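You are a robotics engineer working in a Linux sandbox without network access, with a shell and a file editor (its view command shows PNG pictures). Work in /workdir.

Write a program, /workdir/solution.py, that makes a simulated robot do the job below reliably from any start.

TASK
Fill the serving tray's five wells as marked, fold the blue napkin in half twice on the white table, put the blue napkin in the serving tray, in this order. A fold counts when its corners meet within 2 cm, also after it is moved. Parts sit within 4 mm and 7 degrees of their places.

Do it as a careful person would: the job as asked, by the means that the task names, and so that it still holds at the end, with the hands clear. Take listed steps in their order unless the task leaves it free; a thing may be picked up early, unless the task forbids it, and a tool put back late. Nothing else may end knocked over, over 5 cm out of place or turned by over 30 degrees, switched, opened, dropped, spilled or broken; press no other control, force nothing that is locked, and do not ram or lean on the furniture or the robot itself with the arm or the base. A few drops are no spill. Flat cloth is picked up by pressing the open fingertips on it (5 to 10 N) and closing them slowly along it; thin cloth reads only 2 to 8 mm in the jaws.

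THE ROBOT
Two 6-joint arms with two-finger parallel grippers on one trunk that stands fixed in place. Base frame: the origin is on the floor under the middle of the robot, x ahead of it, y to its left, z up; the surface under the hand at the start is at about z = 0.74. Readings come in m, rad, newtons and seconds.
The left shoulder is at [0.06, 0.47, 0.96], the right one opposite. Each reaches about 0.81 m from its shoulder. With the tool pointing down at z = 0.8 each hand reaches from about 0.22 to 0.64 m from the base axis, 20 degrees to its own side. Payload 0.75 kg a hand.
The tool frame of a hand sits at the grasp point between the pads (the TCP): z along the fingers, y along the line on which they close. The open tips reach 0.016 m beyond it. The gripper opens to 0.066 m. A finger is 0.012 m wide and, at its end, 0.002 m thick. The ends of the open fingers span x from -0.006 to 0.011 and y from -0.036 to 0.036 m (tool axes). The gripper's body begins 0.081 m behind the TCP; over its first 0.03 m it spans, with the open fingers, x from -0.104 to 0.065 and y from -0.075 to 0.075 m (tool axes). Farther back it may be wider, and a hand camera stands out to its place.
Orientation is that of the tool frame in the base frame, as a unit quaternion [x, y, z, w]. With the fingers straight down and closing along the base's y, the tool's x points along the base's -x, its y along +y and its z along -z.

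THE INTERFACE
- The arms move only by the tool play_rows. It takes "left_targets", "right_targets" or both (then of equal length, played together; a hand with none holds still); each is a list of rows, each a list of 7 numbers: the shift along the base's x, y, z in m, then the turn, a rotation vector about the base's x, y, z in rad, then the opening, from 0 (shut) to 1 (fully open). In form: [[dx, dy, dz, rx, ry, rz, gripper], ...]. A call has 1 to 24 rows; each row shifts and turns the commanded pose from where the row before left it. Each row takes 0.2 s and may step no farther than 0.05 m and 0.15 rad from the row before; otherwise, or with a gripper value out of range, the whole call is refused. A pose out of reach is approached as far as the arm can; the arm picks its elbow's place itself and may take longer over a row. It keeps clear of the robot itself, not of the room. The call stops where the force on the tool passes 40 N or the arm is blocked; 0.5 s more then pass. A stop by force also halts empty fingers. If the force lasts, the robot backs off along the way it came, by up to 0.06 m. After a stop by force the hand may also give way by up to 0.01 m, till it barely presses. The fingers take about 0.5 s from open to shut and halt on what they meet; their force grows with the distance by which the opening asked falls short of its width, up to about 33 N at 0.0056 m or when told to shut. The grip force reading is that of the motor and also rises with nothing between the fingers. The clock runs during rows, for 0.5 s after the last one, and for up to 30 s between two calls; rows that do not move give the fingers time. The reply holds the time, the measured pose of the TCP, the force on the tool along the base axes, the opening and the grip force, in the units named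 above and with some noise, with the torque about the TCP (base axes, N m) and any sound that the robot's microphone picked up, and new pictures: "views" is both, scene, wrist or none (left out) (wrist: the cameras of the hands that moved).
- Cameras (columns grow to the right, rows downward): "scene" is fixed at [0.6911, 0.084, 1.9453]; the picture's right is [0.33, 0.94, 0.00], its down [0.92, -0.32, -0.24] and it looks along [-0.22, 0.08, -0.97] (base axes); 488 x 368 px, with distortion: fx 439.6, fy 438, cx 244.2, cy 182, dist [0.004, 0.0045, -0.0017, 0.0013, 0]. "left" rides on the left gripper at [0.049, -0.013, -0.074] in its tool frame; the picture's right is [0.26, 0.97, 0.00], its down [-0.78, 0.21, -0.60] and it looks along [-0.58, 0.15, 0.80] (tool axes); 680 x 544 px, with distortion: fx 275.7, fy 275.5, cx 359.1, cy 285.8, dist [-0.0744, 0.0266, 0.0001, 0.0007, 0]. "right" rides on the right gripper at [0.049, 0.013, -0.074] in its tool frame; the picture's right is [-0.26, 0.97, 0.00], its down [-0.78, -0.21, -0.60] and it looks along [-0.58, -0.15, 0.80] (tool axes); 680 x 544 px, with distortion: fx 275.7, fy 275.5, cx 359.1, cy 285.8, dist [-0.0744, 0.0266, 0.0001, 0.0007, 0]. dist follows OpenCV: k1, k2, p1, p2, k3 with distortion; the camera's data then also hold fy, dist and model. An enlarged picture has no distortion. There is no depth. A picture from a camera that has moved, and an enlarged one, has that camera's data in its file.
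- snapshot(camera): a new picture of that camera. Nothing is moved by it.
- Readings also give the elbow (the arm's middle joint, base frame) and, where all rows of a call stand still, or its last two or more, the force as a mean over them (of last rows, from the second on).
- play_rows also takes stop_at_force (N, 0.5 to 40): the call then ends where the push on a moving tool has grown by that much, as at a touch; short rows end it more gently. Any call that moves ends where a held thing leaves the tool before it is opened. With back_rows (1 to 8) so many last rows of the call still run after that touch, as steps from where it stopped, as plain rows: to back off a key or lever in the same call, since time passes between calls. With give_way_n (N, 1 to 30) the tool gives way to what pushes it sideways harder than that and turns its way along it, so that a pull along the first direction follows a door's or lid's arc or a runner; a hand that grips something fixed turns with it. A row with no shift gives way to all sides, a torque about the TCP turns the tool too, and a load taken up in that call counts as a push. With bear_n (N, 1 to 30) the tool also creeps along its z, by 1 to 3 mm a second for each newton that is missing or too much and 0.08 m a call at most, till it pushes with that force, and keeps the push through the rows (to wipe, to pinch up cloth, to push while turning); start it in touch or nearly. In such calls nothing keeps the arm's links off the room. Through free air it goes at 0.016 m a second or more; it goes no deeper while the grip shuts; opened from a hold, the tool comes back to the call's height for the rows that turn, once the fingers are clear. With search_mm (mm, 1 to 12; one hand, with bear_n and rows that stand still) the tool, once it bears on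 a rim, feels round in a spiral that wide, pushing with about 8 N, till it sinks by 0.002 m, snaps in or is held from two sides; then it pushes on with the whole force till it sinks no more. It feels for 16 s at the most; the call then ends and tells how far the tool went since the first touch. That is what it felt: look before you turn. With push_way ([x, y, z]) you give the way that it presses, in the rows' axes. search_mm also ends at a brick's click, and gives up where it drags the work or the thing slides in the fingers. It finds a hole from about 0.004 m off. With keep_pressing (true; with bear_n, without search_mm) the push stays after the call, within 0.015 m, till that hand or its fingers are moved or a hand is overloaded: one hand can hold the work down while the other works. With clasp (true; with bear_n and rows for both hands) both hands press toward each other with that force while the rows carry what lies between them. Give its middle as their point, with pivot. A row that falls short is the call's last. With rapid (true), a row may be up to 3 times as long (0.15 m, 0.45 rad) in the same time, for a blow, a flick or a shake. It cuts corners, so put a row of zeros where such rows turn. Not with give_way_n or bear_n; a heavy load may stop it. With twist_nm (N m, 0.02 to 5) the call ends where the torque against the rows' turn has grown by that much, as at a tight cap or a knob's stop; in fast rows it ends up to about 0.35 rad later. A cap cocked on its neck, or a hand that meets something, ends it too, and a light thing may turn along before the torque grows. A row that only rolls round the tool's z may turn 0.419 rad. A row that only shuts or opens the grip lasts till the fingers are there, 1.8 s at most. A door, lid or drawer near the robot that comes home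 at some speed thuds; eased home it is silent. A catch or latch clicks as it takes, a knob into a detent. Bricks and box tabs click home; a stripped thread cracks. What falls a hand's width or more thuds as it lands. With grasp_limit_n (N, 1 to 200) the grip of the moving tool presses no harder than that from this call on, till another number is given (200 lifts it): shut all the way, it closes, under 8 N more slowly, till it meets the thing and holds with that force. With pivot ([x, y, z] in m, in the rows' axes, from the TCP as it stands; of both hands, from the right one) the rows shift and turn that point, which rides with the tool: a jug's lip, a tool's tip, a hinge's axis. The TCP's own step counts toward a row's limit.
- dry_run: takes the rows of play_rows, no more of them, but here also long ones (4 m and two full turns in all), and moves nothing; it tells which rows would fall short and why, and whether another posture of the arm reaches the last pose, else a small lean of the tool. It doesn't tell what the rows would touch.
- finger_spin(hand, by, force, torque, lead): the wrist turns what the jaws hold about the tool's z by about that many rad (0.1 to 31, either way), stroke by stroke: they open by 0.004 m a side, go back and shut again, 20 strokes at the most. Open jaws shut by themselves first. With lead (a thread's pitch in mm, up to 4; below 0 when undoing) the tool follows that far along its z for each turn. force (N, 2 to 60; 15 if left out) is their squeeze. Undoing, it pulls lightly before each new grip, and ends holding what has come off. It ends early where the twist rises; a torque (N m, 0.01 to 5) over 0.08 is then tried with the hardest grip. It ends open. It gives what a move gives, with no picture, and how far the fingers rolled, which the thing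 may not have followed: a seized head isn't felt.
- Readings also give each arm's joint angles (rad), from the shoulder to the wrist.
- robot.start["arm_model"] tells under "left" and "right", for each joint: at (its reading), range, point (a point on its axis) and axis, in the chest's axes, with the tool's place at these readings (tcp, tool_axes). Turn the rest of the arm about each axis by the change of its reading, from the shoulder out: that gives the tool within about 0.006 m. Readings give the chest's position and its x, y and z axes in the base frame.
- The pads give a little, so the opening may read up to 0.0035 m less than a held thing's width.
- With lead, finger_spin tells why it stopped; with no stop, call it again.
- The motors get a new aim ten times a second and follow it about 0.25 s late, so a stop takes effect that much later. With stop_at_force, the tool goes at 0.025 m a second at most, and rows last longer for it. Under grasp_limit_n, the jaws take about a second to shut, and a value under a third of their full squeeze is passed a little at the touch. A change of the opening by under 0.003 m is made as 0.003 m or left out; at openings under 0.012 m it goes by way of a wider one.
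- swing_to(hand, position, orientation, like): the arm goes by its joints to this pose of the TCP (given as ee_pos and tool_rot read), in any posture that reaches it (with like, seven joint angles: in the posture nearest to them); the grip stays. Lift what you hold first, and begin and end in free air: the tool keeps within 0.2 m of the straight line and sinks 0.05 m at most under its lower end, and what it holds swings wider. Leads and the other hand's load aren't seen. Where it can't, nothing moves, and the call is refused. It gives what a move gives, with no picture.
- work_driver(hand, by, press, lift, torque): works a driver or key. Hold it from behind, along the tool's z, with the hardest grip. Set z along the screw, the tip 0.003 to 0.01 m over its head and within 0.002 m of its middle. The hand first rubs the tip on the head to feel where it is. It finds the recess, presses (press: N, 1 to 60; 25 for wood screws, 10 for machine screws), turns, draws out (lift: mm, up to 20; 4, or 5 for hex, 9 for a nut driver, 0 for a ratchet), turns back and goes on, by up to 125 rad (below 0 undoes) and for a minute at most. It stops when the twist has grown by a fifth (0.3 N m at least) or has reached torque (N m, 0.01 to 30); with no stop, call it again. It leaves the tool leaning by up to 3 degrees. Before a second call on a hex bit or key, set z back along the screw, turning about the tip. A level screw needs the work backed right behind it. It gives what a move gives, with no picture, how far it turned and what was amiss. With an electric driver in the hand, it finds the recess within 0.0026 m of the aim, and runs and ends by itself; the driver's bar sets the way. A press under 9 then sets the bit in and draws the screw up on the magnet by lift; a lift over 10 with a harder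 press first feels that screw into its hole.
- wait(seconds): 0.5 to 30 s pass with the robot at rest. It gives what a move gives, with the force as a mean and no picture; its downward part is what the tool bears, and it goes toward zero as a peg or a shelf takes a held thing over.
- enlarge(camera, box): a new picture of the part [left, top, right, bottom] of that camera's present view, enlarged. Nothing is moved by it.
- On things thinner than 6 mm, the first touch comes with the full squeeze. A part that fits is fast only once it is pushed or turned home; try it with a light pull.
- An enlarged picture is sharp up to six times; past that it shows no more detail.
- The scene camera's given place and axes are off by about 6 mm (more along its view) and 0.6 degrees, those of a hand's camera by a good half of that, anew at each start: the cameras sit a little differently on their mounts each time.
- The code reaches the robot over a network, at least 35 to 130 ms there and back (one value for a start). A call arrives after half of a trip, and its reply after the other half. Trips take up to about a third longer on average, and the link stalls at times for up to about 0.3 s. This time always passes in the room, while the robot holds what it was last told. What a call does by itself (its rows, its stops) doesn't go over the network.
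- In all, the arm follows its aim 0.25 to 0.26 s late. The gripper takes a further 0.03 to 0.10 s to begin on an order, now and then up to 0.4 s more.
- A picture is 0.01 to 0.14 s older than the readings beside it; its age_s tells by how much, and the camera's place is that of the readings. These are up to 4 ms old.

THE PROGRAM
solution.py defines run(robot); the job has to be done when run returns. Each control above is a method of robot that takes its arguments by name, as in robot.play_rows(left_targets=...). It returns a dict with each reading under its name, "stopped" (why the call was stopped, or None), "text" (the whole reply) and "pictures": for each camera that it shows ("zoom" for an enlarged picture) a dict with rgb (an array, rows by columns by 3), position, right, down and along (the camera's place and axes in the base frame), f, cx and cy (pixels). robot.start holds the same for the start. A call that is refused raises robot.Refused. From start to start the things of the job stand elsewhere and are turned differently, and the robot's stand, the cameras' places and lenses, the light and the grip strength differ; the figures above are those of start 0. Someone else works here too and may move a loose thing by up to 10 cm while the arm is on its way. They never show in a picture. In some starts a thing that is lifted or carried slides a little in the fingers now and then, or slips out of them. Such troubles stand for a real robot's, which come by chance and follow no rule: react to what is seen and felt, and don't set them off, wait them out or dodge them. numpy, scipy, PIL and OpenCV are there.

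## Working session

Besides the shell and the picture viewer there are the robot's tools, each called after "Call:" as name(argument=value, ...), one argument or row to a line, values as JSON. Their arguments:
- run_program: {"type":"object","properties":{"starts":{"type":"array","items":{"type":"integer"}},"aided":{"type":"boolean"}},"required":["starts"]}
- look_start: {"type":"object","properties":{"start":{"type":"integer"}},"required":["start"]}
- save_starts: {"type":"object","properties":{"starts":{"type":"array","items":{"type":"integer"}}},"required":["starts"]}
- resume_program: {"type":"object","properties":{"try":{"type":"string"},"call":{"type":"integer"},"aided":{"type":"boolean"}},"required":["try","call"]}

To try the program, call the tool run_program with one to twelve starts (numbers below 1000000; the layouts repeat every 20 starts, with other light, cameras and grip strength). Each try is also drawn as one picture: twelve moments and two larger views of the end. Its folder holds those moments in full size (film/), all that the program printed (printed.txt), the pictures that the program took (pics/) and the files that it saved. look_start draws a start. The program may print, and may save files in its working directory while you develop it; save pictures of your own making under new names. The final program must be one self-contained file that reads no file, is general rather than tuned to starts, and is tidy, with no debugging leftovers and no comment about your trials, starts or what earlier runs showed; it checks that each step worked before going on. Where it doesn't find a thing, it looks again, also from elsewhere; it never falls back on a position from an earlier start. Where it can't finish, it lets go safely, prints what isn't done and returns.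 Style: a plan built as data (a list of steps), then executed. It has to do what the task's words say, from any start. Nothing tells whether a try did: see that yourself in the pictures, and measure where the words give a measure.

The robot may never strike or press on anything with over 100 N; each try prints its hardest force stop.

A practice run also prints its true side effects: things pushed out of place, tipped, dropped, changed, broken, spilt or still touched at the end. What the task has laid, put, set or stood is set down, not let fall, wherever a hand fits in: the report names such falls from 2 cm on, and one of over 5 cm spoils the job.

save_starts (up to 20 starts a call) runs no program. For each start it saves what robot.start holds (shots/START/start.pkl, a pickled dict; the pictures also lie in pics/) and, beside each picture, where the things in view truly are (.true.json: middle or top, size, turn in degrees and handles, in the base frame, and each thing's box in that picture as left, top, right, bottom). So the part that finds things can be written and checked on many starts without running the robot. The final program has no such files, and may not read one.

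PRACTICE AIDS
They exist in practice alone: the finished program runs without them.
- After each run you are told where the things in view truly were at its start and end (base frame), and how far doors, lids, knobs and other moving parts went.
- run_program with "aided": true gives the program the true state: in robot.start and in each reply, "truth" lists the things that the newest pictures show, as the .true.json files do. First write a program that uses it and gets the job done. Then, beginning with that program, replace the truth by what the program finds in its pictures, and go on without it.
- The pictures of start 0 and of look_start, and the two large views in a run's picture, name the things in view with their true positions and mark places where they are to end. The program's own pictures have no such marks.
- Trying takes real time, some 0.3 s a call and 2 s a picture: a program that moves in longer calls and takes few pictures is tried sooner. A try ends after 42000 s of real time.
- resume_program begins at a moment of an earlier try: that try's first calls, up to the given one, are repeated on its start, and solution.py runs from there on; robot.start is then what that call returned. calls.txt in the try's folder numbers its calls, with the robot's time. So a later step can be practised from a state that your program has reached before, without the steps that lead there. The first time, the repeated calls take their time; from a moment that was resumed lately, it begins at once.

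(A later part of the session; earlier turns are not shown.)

```bash
cd /workdir && cat src/c_cloth_see.py && cat src/b_arm.py
```

```text
# ---------------------------------------------------------------- seeing the napkin

CHECK_LOOK = (0.85, 0.52, 0.17, 0.25)
CHECK_PITCH, STRIPE, CHECKS = 0.0603, 0.0133, 6
HALF_SIDE = CHECKS * CHECK_PITCH / 2
WORK_AREA = ((0.16, -0.42), (0.86, 0.62))


class Map:
    """A picture redrawn as seen from straight above, on a level plane; rows run along x and columns along y."""

    def __init__(self, view, low, high, height, cell=0.001):
        self.low, self.cell, self.height = np.array(low[:2], float), cell, height
        axes = [np.arange(a, b, cell) for a, b in zip(low[:2], high[:2])]
        self.points = grid(*axes, [height]).reshape(len(axes[0]), len(axes[1]), 3)
        pixels = view.project(self.points)
        self.seen = view.sees(pixels, 0)
        self.rgb = view.colour(pixels, 0.5) * self.seen[..., None]
        bright = self.rgb[self.seen] if self.seen.any() else np.ones((1, 3))
        self.white = np.median(bright[bright.min(1) >= np.percentile(bright.min(1), 85)], 0)
        self.shade = self.rgb / np.maximum(self.white, 1)

    def place(self, columns_rows):
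        cells = np.asarray(columns_rows, float).reshape(-1, 2)[:, ::-1]
        return np.c_[self.low + cells * self.cell, np.full(len(cells), self.height)]

    def cells(self, points):
        return ((np.asarray(points)[..., :2] - self.low) / self.cell)[..., ::-1]

    def blueness(self):
        red, _, blue = np.moveaxis(self.shade, -1, 0)
        return (blue - red) / (blue + red + 0.1)


def check_edges(plan):
    """The outlines of the napkin's dark squares."""
    dark = plan.blueness() > 0.27
    red = cv2.GaussianBlur(plan.shade[..., 0], (0, 0), 0.8)
    slope = np.stack(np.gradient(cv2.GaussianBlur(red, (0, 0), 1.2))[::-1], -1)
    edges = Edges()
    for outline in cv2.findContours(dark.astype(np.uint8), cv2.RETR_LIST, cv2.CHAIN_APPROX_NONE)[0]:
        if cv2.contourArea(outline) * plan.cell ** 2 < 4e-4:
            continue
        cells = outline[::8, 0].astype(np.float32)
        outward = unit(sample(slope, cells))
        offsets = np.arange(-4, 4.1, 0.25)
        rise = np.maximum(np.gradient(sample(red, cells[:, None] + outward[:, None] * offsets[:, None]), axis=1), 0)
        weights = np.maximum(rise - 0.5 * rise.max(1, keepdims=True), 0) + 1e-9
        cells = cells + outward * ((weights * offsets).sum(1) / weights.sum(1))[:, None]
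        across = np.c_[outward[:, ::-1], np.zeros(len(cells))]
        edges += Edges(plan.place(cells), np.cross(UP, across), [CHECK_LOOK] * len(cells))[rise.sum(1) > 0.2]
    return edges


def flat(point, yaw):
    """A frame on the table."""
    return pose([point[0], point[1], TABLE_Z], turn(UP * yaw))


def on_table(points):
    return points * [1, 1, 0] + UP * TABLE_Z


def rigid_fit(points, places):
    """The level shift and turn that take the points closest to the places."""
    a, b = points - points.mean(0), places - places.mean(0)
    rotation = turn(UP * np.arctan2(np.cross(a, b)[:, 2].sum(), (a * b)[:, :2].sum()))
    return pose(places.mean(0) - rotation @ points.mean(0), rotation)


class Cloth:
    """What a picture shows of the napkin: its outline, the middles of its whole dark squares, and their edges."""

    def __init__(self, view, height, area):
        self.plan = plan = Map(view, *area, height)
        self.blue = blue = cv2.GaussianBlur(plan.blueness(), (0, 0), 1.0) * (plan.shade[..., 2] > 0.3)
        squares = cv2.morphologyEx((blue > 0.27).astype(np.uint8), cv2.MORPH_OPEN, np.ones((5, 5)))
        cloth = cv2.morphologyEx((blue > 0.045) * cv2.dilate(squares, np.ones((45, 45))), cv2.MORPH_CLOSE, np.ones((5, 5)))
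        labels, count = ndimage.label(cv2.morphologyEx(cloth, cv2.MORPH_OPEN, np.ones((3, 3))))
        darks = ndimage.sum(blue > 0.27, labels, np.arange(count + 1))
        if darks[1:].max(initial=0) * plan.cell ** 2 < 0.003:
            raise Trouble("the napkin is not in sight")
        mask = ndimage.binary_fill_holes(labels == 1 + darks[1:].argmax())
        self.outline = plan.place(cv2.findContours(mask.astype(np.uint8), cv2.RETR_EXTERNAL, cv2.CHAIN_APPROX_NONE)[0][0])
        self.share = mask.sum() * plan.cell ** 2 / (2 * HALF_SIDE) ** 2
        self.edges = check_edges(plan)
        red = cv2.GaussianBlur(plan.shade[..., 0], (0, 0), 0.8)
        dark = mask & (red < (np.median(red[mask & (blue > 0.27)]) + np.median(red[mask & (blue < 0.2)])) / 2)
        dark = cv2.morphologyEx(dark.astype(np.uint8), cv2.MORPH_OPEN, np.ones((7, 7)))
        _, _, stats, middles = cv2.connectedComponentsWithStats(dark)
        sizes = stats[:, cv2.CC_STAT_AREA] * (plan.cell / (CHECK_PITCH - STRIPE)) ** 2
        self.squares = plan.place(middles[(sizes > 0.8) & (sizes < 1.25)])

    def box(self):
        """The frame of the smallest rectangle round the outline, turned by 45 degrees at most, and its sides."""
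        corners = cv2.boxPoints(cv2.minAreaRect(self.outline[:, :2].astype(np.float32)))
        frame = flat(corners.mean(0), wrap(4 * heading(corners[1] - corners[0])) / 4)
        return frame, np.ptp(apply(inverse(frame), self.outline), axis=0)[:2]

    def border(self, point, outward, width=0.015):
        """The outline's outermost place on the line through the point."""
        offsets = self.outline - point
        reach = offsets[abs(offsets @ np.cross(UP, outward)) < width] @ outward
        if not len(reach):
            raise Trouble("the napkin's border is hidden")
        return point + outward * np.median(reach[reach > reach.max() - 0.006])

    def blueness_at(self, points):
        return sample(self.blue, self.plan.cells(points))


class Weave:
    """The napkin's own shape, taken while it lies open: where its threads run, in a frame at its middle.

    Once it is folded, the frame is that of the layer which was last seen on top.
    """

    def __init__(self):
        self.frame, self.threads, self.squares, self.weights = np.eye(4), None, None, None

    def learn(self, cloth):
        frame, _ = cloth.box()
        if len(cloth.squares) < 30:
            raise Trouble("the napkin is not seen lying open")
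        local = apply(inverse(frame), cloth.squares)[:, :2]
        index = np.round((local - (local.min(0) + local.max(0)) / 2) / CHECK_PITCH - 0.5) + 0.5
        self.threads = np.c_[index * CHECK_PITCH, np.zeros(len(index))]
        for axis, way in enumerate(np.eye(3)[:2]):
            beyond = [cloth.squares[index[:, axis] * side > 2] + side * CHECK_PITCH / 2 * frame[:3, axis] for side in (-1, 1)]
            low, high = (np.median(cloth.blueness_at(points)) for points in beyond)
            self.threads += np.sign(low - high) * STRIPE / 2 * way
        self.frame = rigid_fit(self.threads, cloth.squares)
        self.squares = apply(inverse(self.frame), cloth.squares)
        nearness = self.nearness(self.threads)
        self.weights = np.linalg.solve(nearness + 0.01 * np.eye(len(nearness)), self.squares - self.threads)

    def nearness(self, threads):
        distances = np.linalg.norm(np.reshape(threads, (-1, 1, 3)) - self.threads, axis=2)
        return np.exp(-0.5 * (distances / 0.08) ** 2)

    def at(self, along, across):
        """Where the point lies that is that far from the middle, counted along the threads."""
        threads = np.stack(np.broadcast_arrays(along, across, 0.0), -1)
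        return on_table(apply(self.frame, threads + (self.nearness(threads) @ self.weights).reshape(threads.shape)))

    def follow(self, cloth, guess, uppermost):
        """Finds the frame of the part that is uppermost (a test on thread places), from a guess."""
        own = self.squares[uppermost(self.threads)]
        for reach in (0.029, 0.015, 0.006):
            distances = np.linalg.norm(apply(guess, own)[:, None] - cloth.squares, axis=2)
            matched = distances.min(1, initial=1) < reach
            if matched.sum() < max(2, len(own) / 2):
                raise Trouble("the napkin's top layer does not lie flat")
            guess = rigid_fit(own[matched], cloth.squares[distances.argmin(1)[matched]])
        self.frame = guess


def see_napkin(body, height):
    """The napkin in an enlarged scene picture, taken to lie at this height over the table."""
    outline = Cloth(body.scene_view(), TABLE_Z + height, WORK_AREA).outline[:, :2]
    middle, half = (outline.min(0) + outline.max(0)) / 2, np.maximum(np.ptp(outline, axis=0) / 2 + 0.04, 0.2)
    view = body.scene_view(grid(*np.transpose([middle - half, middle + half]), [TABLE_Z]))
    return Cloth(view, TABLE_Z + height, (middle - half - 0.05, middle + half + 0.05))


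# ---------------------------------------------------------------- the arms

FULL_OPENING, THINNEST_HOLD = 0.066, 0.0009
TIP = np.array([0.0035, 0.0, 0.016])
FINGER_OUTLINE = np.array([[0.01593, 0.01748, -0.02], [0.00856, 0.0005, 0.01757],
                           [-0.00134, 0.00007, 0.01647], [-0.02433, 0.00638, -0.048]])
FINGER_LOOK = (1.0, 0.9, 0.9, 0.0)
MOVING_JOINTS = [0, 1, 3, 4, 5, 6]
LONGEST_SPAN = 0.586


class Trouble(Exception):
    """A step did not work out."""


def finger_outlines(width):
    return [(FINGER_OUTLINE + [0, width / 2, 0]) * [1, side, 1] for side in (-1, 1)]


def finger_edges(width):
    edges = Edges()
    for outline in finger_outlines(width):
        for index, count in enumerate((14, 5, 20)):
            ends = outline[index:index + 2]
            edges += Edges.line(*(ends if outline[0, 1] > 0 else ends[::-1]), FINGER_LOOK, count)
    return edges


class Arm:
    """One arm: its kinematics, and what the pictures have shown of how its tool truly lies.

    The error of the readings is put down to offsets of the six joints, of the tool on the wrist, and of the whole arm
    in the scene camera's frame. Each fitted hand picture refines these offsets.
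    """

    SPREAD = np.r_[0.012, 0.012, 0.015, 0.03, 0.025, 0.04, [0.001] * 3, 0.004, 0.004, 0.01, 0.015, 0.015, 0.002, 0.012]
    UNEXPLAINED = np.r_[[0.001] * 3, [0.003] * 3]

    def __init__(self, name, start):
        self.name, self.hand = name, 1 if name == "right" else -1
        model = start["arm_model"][name]
        chest = pose(start["chest position"], np.array(start["chest axes"]).T)
        self.joint_points = apply(chest, np.array(model["point"])[MOVING_JOINTS])
        self.joint_axes = unit(np.array(model["axis"])[MOVING_JOINTS] @ chest[:3, :3].T)
        self.rest_angles = np.array(model["at"])[MOVING_JOINTS]
        self.limits = np.array(model["range"])[MOVING_JOINTS]
        self.rest_tool = chest @ pose(model["tcp"], Rotation.from_matrix(np.array(model["tool_axes"]).T).as_matrix())
        self.shoulder = self.joint_points[1]
        self.wrist = apply(inverse(self.rest_tool), self.joint_points[4])
        self.offsets = np.zeros(len(self.SPREAD))
        self.covariance = np.diag(self.SPREAD ** 2)
        self.extra = np.zeros(6)
        self.read(start)
        self.senses = np.zeros(6)
        self.restart(nudged(self.reading, 0.85 * self.lead(self.angles)))
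        self.opening = min(self.width, FULL_OPENING)
        self.mount = inverse(self.reading) @ View(start["pictures"][name]).camera
        self.mount_share = 0.5

    def read(self, reply):
        name = self.name
        self.reading = pose(reply[name + "_ee_pos"], Rotation.from_quat(reply[name + "_tool_rot"]).as_matrix())
        self.angles = np.array(reply[name + "_joint angles"])[MOVING_JOINTS]
        self.width = reply[name + "_width"]
        self.force = np.array(reply.get(name + "_mean force", reply[name + "_contact_force"]))
        self.torque = np.array(reply[name + "_wrist_torque"])

    def restart(self, command):
        """Takes note that the robot holds this command and has come to rest."""
        self.command, self.aim, self.trim = command, self.reading, np.zeros(6)

    def correct(self):
        """Takes what the arm has fallen short of its aim as something to make up for in the next short moves."""
        self.trim, self.aim = self.trim + gap(self.reading, self.aim), self.reading

    def lead(self, angles):
        """How far the command has to be ahead of the reading to make up for weight and for the joints' friction."""
        tool, slopes = self.kinematics(angles)
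        lever = -slopes[2] - np.cross(slopes[3:].T, tool[:3, :3] @ self.wrist)[:, 2]
        sag = [0, 3.02 * lever[1] - 0.23, 0.98 * lever[2] + 0.21, 0, 0.04 - 2.24 * slopes[2, 4], 0]
        slack = np.array([0.25, 0.03 + 1.46 * lever[1], 0.47, 0.12, 0.08, 0.32])
        return slopes @ np.radians(0.9 * slack * self.senses - sag)

    def rows(self, plan, plain):
        """The rows of play_rows for a list of readings with their openings, and the command after each of them.

        Plain rows keep the lead as it is. A row that moves the fingers gets a small shift, or it would wait for them.
        """
        rows, commands, aim, angles, opening = [], [self.command], self.aim, self.angles_for(self.aim), self.opening
        for reading, width in plan:
            if plain:
                command = nudged(reading, gap(self.aim, self.command))
            else:
                before, angles = angles, self.angles_for(reading)
                self.senses = np.clip(self.senses + wrap(angles - before) / 0.001, -1, 1)
                self.trim *= np.exp(-np.linalg.norm(gap(aim, reading)[:3]) / 0.1)
                command = nudged(reading, self.lead(angles) + self.trim)
            step = gap(commands[-1], command)
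            if len(plan) > 2 and width != opening and np.linalg.norm(step[:2]) < 0.00095:
                step[:2] += unit(reading[:2, 0]) * np.copysign(0.001, step[:2] @ reading[:2, 0])
            step /= max(1.0, np.linalg.norm(step[:3]) / 0.0495, np.linalg.norm(step[3:]) / 0.148)
            rows.append([*step.tolist(), float(np.clip(width / FULL_OPENING, 0, 1))])
            commands.append(nudged(commands[-1], step))
            aim, opening = reading, width
        return rows, commands[1:]

    def kinematics(self, angles):
        """The tool's pose at these joint angles, and how it moves with each of them."""
        frame, axes, points = np.eye(4), [], []
        for axis, point, change in zip(self.joint_axes, self.joint_points, angles - self.rest_angles):
            axes.append(frame[:3, :3] @ axis)
            points.append(apply(frame, point))
            rotation = cv2.Rodrigues(axis * change)[0]
            frame = frame @ pose(point - rotation @ point, rotation)
        tool = frame @ self.rest_tool
        return tool, np.r_[np.cross(axes, tool[:3, 3] - points).T, np.transpose(axes)]

    def angles_for(self, tool, wrist=None):
        """The joint angles that give this pose, with the elbow up and the wrist bent down (1), up (-1) or as it is."""
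        reach = apply(tool, self.wrist) - self.shoulder
        rest_reach = self.joint_points[4] - self.shoulder
        swing = wrap(heading(reach) - heading(rest_reach)) * self.joint_axes[0, 2]
        angles = np.r_[self.rest_angles[0] + swing, 0.3, 1.6, 0.0, 1.2, 0.0]
        angles[5] = turn_vector(tool[:3, :3] @ self.kinematics(angles)[0][:3, :3].T) @ self.kinematics(angles)[1][3:, 5]
< truncated lines 292-305 >
...        tool, slopes = self.kinematics(angles)
            moves = slopes[:3, joints] + np.cross(slopes[3:, joints].T, tool[:3, :3] @ point).T
            angles[joints] += np.linalg.solve(moves.T @ moves + 1e-5 * np.eye(3), moves.T @ (target - apply(tool, point)))
        return self.kinematics(angles)[0]

    def wrist_way(self, angles, wrist_angles, tips):
        """Readings that take the fingertips through these points while the wrist's joints turn evenly to these angles."""
        angles, way = angles.copy(), []
        for tip, wrist in zip(tips, np.linspace(angles[3:], wrist_angles, len(tips) + 1)[1:]):
            angles[3:] = wrist
            way.append(self.bring(angles, [0, 1, 2], TIP, tip))
        return way

    def way_between(self, start, end, step):
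        """Poses on the straight way from after start up to end; a wide turn goes the way round that the wrist allows."""
        way, angles = [start], [self.angles_for(tool) for tool in (start, end)]
        stages = int(abs(angles[1][5] - angles[0][5]) // 1.8) * 2
        for share in np.arange(1, stages) / max(stages, 1):
            turned = self.kinematics(angles[0] + share * (angles[1] - angles[0]))[0]
            way += straight(way[-1], pose(between(start, end, share)[:3, 3], turned), step)
        return way[1:] + straight(way[-1], end, step)

    def route(self, tools, step):
        """Readings that lead through these true poses."""
        way = [self.aim]
        for tool in tools:
            way += self.way_between(way[-1], self.reading_for(tool), step)
        return way[1:]

    def span(self, tool):
        """How far the arm is stretched; a wrist below the shoulder counts for more, as the shoulder nears its stop."""
        reach = apply(tool, self.wrist) - self.shoulder - self.shift
        return np.linalg.norm(reach) + 0.28 * max(0.0, -reach[2])

    @property
    def shift(self):
        """Where the base's origin lies by the scene camera's reckoning."""
        return self.offsets[12:15]

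    def bearing(self, point):
        return heading(point - self.shoulder)

    def reaches(self, tool, spare=0.0):
        if self.span(tool) > LONGEST_SPAN - spare:
            return False
        angles = self.angles_for(self.reading_for(tool))
        return bool((angles > self.limits[:, 0] + 0.12).all() and (angles < self.limits[:, 1] - 0.12).all())

    def leaning(self, tool, axis=None, spare=0.0):
        """This pose, leant about the fingertips (and about the axis, if given) just enough to be in reach."""
        tip = apply(tool, TIP)
        axis = np.cross(UP, level(self.bearing(tip))) if axis is None else axis
        options = [nudged(tool, np.r_[0, 0, 0, axis * angle * way], tip)
                   for angle in np.arange(0, 1.0, 0.01) for way in (1, -1)]
        fitting = [option for option in options if self.span(option) <= LONGEST_SPAN - spare]
        return fitting[0] if fitting else min(options, key=self.span)

    def effects(self, reading, angles):
        """How each of the offsets shifts and turns the tool."""
        axes = np.kron(np.eye(2), reading[:3, :3])
        about_up = np.r_[np.cross(UP, reading[:3, 3] - [0.5, 0.1, 0]), UP]
        return np.c_[self.kinematics(angles)[1], axes, np.eye(6)[:, :3], about_up]

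    @property
    def tool(self):
        """Where the tool truly is."""
        return nudged(self.reading, self.effects(self.reading, self.angles) @ self.offsets + self.extra)

    @property
    def aim_tool(self):
        """Where the tool would truly be, had it reached its aim."""
        return nudged(self.tool, gap(self.reading, self.aim))

    def reading_for(self, tool, wrist=None):
        """The reading at which the tool truly has this pose."""
        error = self.effects(tool, self.angles_for(tool, wrist)) @ self.offsets + self.extra
        return nudged(tool, -error)

    def find_mount(self, view):
        """Finds where the hand camera sits on the tool from the outline of the fingers."""
        edges = finger_edges(self.width)
        across, along = np.arange(-0.010, 0.0101, 0.0014), np.arange(-0.018, 0.0181, 0.003)
        shifts = grid(across, across, along) @ self.mount[:3, :3].T
        rough = best_camera(view, edges, self.mount, np.zeros(3), np.c_[shifts, 0 * shifts], 4)
        spread = np.r_[[0.006] * 3, [0.005] * 3]
        fit = Fit(view, lambda x: edges, lambda x: nudged(self.mount, x * spread), gap(self.mount, rough) / spread)
        if fit.share > self.mount_share and fit.count > 40:
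            self.mount, self.mount_share = nudged(self.mount, fit.x * spread), fit.share

    def view(self, picture):
        """A hand picture with the camera's true pose as far as known, and the fingers marked as hiding the rest."""
        view = View(picture)
        if self.mount_share < 0.75 and self.width > 0.06:
            self.find_mount(view)
        view.camera = self.tool @ self.mount
        for back, tip, far_tip, root in finger_outlines(self.width):
            outline = np.r_[np.linspace(tip + 1.8 * (back - tip), tip, 8),
                            np.linspace(far_tip, far_tip + 1.3 * (root - far_tip), 8)]
            pixels = view.project(outline, self.mount)
            border = view.size[0] * (tip[1] > 0)
            rest = [[pixels[-1, 0], 2 * view.size[1]], [border, 2 * view.size[1]], [border, pixels[0, 1]]]
            cv2.fillPoly(view.hidden, [np.r_[pixels, rest].astype(np.int32)], 1)
        view.hidden = cv2.dilate(view.hidden, np.ones((5, 5)))
        return view

    def take_bearings(self, view, edges_from, loose=0.0):
        """Refines the offsets from known edges in a hand picture; edges_from(eye) gives those seen from there.

        The thing with these edges may have slid by about the distance loose. Returns how it has moved, or None if
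        the edges are not found.
        """
        effects = self.effects(self.reading, self.angles)
        root = np.linalg.cholesky(self.covariance)
        expected = effects @ self.offsets
        tool = nudged(self.reading, expected)
        slides = loose * np.eye(6)[:, [0, 1, 5]] * [1, 1, 3]
        steps = np.c_[effects @ root, np.diag(self.UNEXPLAINED), slides]
        camera, guess = tool @ self.mount, np.zeros(steps.shape[1])
        edges = edges_from(camera[:3, 3])
        doubt = np.linalg.norm(steps, axis=1)
        rough = camera
        if doubt[3:].max() > 0.02 or doubt[:3].max() > 0.006:
            shifts, turns = np.arange(-0.036, 0.0361, 0.006), np.arange(-0.12, 0.121, 0.03)
            rough = best_camera(view, edges, camera, tool[:3, 3], grid(shifts, shifts, [0], [0], [0], turns), 5)
        if doubt[3:].max() > 0.012 or doubt[:3].max() > 0.003:
            shifts, turns = np.array([-0.005, 0, 0.005]), np.arange(-0.03, 0.031, 0.015)
            rough = best_camera(view, edges, rough, tool[:3, 3], grid(shifts, shifts, shifts, turns, turns, turns), 3)
            guess = np.linalg.pinv(steps) @ gap(tool, rough @ inverse(self.mount))
        fit = Fit(view, lambda x: edges, lambda x: nudged(self.reading, expected + steps @ x) @ self.mount, guess)
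        note("bearings", self.name, fit.count, round(fit.share, 2), round(np.linalg.norm(fit.x), 1), 1e3 * (steps @ fit.x), 1e3 * fit.x[-3:] * loose)
        if fit.count < 25 or fit.share < (0.3 if np.linalg.norm(fit.x) < 2 else 0.55) or np.linalg.norm(fit.x) > 6:
            return None
        size = len(self.offsets)
        self.offsets = self.offsets + root @ fit.x[:size]
        self.covariance = root @ fit.covariance[:size, :size] @ root.T + np.diag((0.01 * self.SPREAD) ** 2)
        self.extra = self.UNEXPLAINED * fit.x[size:size + 6]
        view.camera = self.tool @ self.mount
        return nudged(np.eye(4), -slides @ fit.x[-3:], self.tool[:3, 3])


def between(start, end, share):
    return nudged(start, share * gap(start, end))


def straight(start, end, step):
    """Poses from after start up to end, no farther apart than step."""
    way = gap(start, end)
    count = int(max(1, np.ceil(np.linalg.norm(way[:3]) / step), np.ceil(np.linalg.norm(way[3:]) / 0.14)))
    return [nudged(start, way * (index + 1) / count) for index in range(count)]


def raised(tool, height):
    return pose(tool[:3, 3] + UP * height, tool)


def tip_at(point, axes):
    """The tool pose that puts the middle between the fingertips at this point."""
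    return pose(point - axes[:3, :3] @ TIP, axes)


class Body:
    """The robot: moves its arms to true poses and takes its pictures."""

    def __init__(self, robot):
        self.robot = robot
        self.arms = {name: Arm(name, robot.start) for name in HANDS}
        self.left, self.right = self.arms["left"], self.arms["right"]
        self.overview = View(robot.start["pictures"]["scene"])
        self.scene_shift = np.zeros(3)
        self.pictures = {}
        for arm in self.arms.values():
            arm.view(robot.start["pictures"][arm.name])

    def play(self, ways, openings=None, **options):
        """Plays a list of readings for each arm, a row each; returns why the arms stopped early, if they did.

        An arm's opening is one number, reached gradually, or a list with one for each row. Where an arm falls a
        little short of a row, the remaining rows are played all the same.
        """
        count = max(len(way) for way in ways.values())
        plans = {}
        for arm, way in ways.items():
            opening = (openings or {}).get(arm, arm.opening)
            widths = opening if np.ndim(opening) else np.linspace(arm.opening, opening, count + 1)[1:]
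            plans[arm] = list(zip(way + way[-1:] * (count - len(way)), widths))
        done = 0
        while done < count:
            last = min(done + 24, count)
            parts = {arm: arm.rows(plan[done:last], "bear_n" in options) for arm, plan in plans.items()}
            reply = self.robot.play_rows(**{arm.name + "_targets": rows for arm, (rows, _) in parts.items()},
                                         **{key: options[key] for key in options if last == count or key != "views"})
            short = re.search(r"out of reach.*?row (\d+)", reply["text"])
            played = int(short.group(1)) if short else last - done
            done += played
            self.pictures = reply["pictures"]
            for arm in self.arms.values():
                arm.read(reply)
            for arm, plan in plans.items():
                (arm.aim, arm.opening), arm.command = plan[done - 1], parts[arm][1][played - 1]
            trace(self, reply, plans)
            astray = max(np.linalg.norm(gap(arm.reading, arm.aim)[:3]) for arm in plans)
            for arm in plans:
                if reply["stopped"] or "bear_n" in options or f"{arm.name} hand out of" in reply["text"]:
                    arm.restart(arm.reading)
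            if reply["stopped"]:
                return reply["stopped"]
            if short and astray > 0.04:
                raise Trouble("a pose is out of the arm's reach")
        return None

    def move(self, goals, openings=None, step=0.04, rest=0, **options):
        """Moves each arm through its true pose or list of them; the arms start together."""
        ways = {arm: arm.route(goal if isinstance(goal, list) else [goal], step) for arm, goal in goals.items()}
        return self.play({arm: way + way[-1:] * rest for arm, way in ways.items()}, openings, **options)

    def glide(self, arm, tools, step, **options):
        """Moves through true poses near the straight wrist, in more rows where the joints have to turn fast."""
        coarse = [arm.aim] + arm.route(tools, step)
        changes = abs(np.diff([arm.angles_for(tool) for tool in coarse], axis=0)).max(1)
        way = [between(start, end, share) for start, end, change in zip(coarse, coarse[1:], changes)
               for share in np.linspace(0, 1, int(min(5, change // 0.22 + 1)) + 1)[1:]]
        stopped = self.play({arm: way + way[-1:]}, **options)
        arm.correct()
        return stopped

    def swing(self, arm, reading, wrist):
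        """Goes by the joints to a reading, with the wrist bent down (1) or up (-1)."""
        angles = arm.angles_for(reading, wrist)
        arm.senses = np.clip(arm.senses + (angles - arm.angles) / 0.001, -1, 1)
        command = nudged(reading, arm.lead(angles))
        reply = self.robot.swing_to(hand=arm.name, position=command[:3, 3].tolist(),
                                    orientation=Rotation.from_matrix(command[:3, :3]).as_quat().tolist(),
                                    like=np.insert(angles, 2, 0.0).tolist())
        self.pictures = {}
        arm.read(reply)
        arm.aim = reading
        trace(self, reply, [arm])
        arm.restart(arm.reading if reply["stopped"] else command)
        if reply["stopped"] or arm.angles[4] * wrist < 0:
            raise Trouble("the wrist did not turn over")

    def grip(self, openings, rows=1, **options):
        return self.play({arm: [arm.aim] * rows for arm in openings}, openings, **options)

    def travel(self, goals, openings=None, **options):
        """Moves through free air and notes how far each arm fell short."""
        stopped = self.move(goals, openings, rest=1, **options)
        if stopped:
            raise Trouble(f"an arm was stopped on its way ({stopped})")
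        for arm in goals:
            arm.correct()

    def ease(self, arm, point, target, step=0.006, **options):
        """Brings a point of the tool's frame to a target near by, with the shoulder's lift and the wrist alone.

        The tool tilts a little, but no stiff joint has to turn back against its friction.
        """
        angles, start, shift = arm.angles_for(arm.aim), apply(arm.aim, point), target - apply(arm.aim_tool, point)
        shares = np.linspace(0, 1, int(np.linalg.norm(shift) / step) + 2)[1:]
        way = [arm.bring(angles, [1, 3, 4], point, start + share * shift) for share in shares]
        stopped = self.play({arm: way + way[-1:]}, **options)
        arm.correct()
        return stopped

    def hand_view(self, arm):
        """What the hand camera shows now."""
        if arm.name not in self.pictures:
            self.pictures.update(self.robot.snapshot(camera=arm.name)["pictures"])
        return arm.view(self.pictures[arm.name])

    def scene_view(self, points=None):
        """A new picture from the scene camera, enlarged round the points if there are any."""
        if points is None:
            view = View(self.robot.snapshot(camera="scene")["pictures"]["scene"])
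        else:
            pixels = self.overview.project(points)
            low = np.clip(pixels.min(0), 0, self.overview.size - 20)
            high = np.clip(pixels.max(0), low + 20, self.overview.size)
            view = View(self.robot.enlarge(camera="scene", box=[int(v) for v in (*low, *high)])["pictures"]["zoom"])
        view.camera[:3, 3] += self.scene_shift
        return view
```

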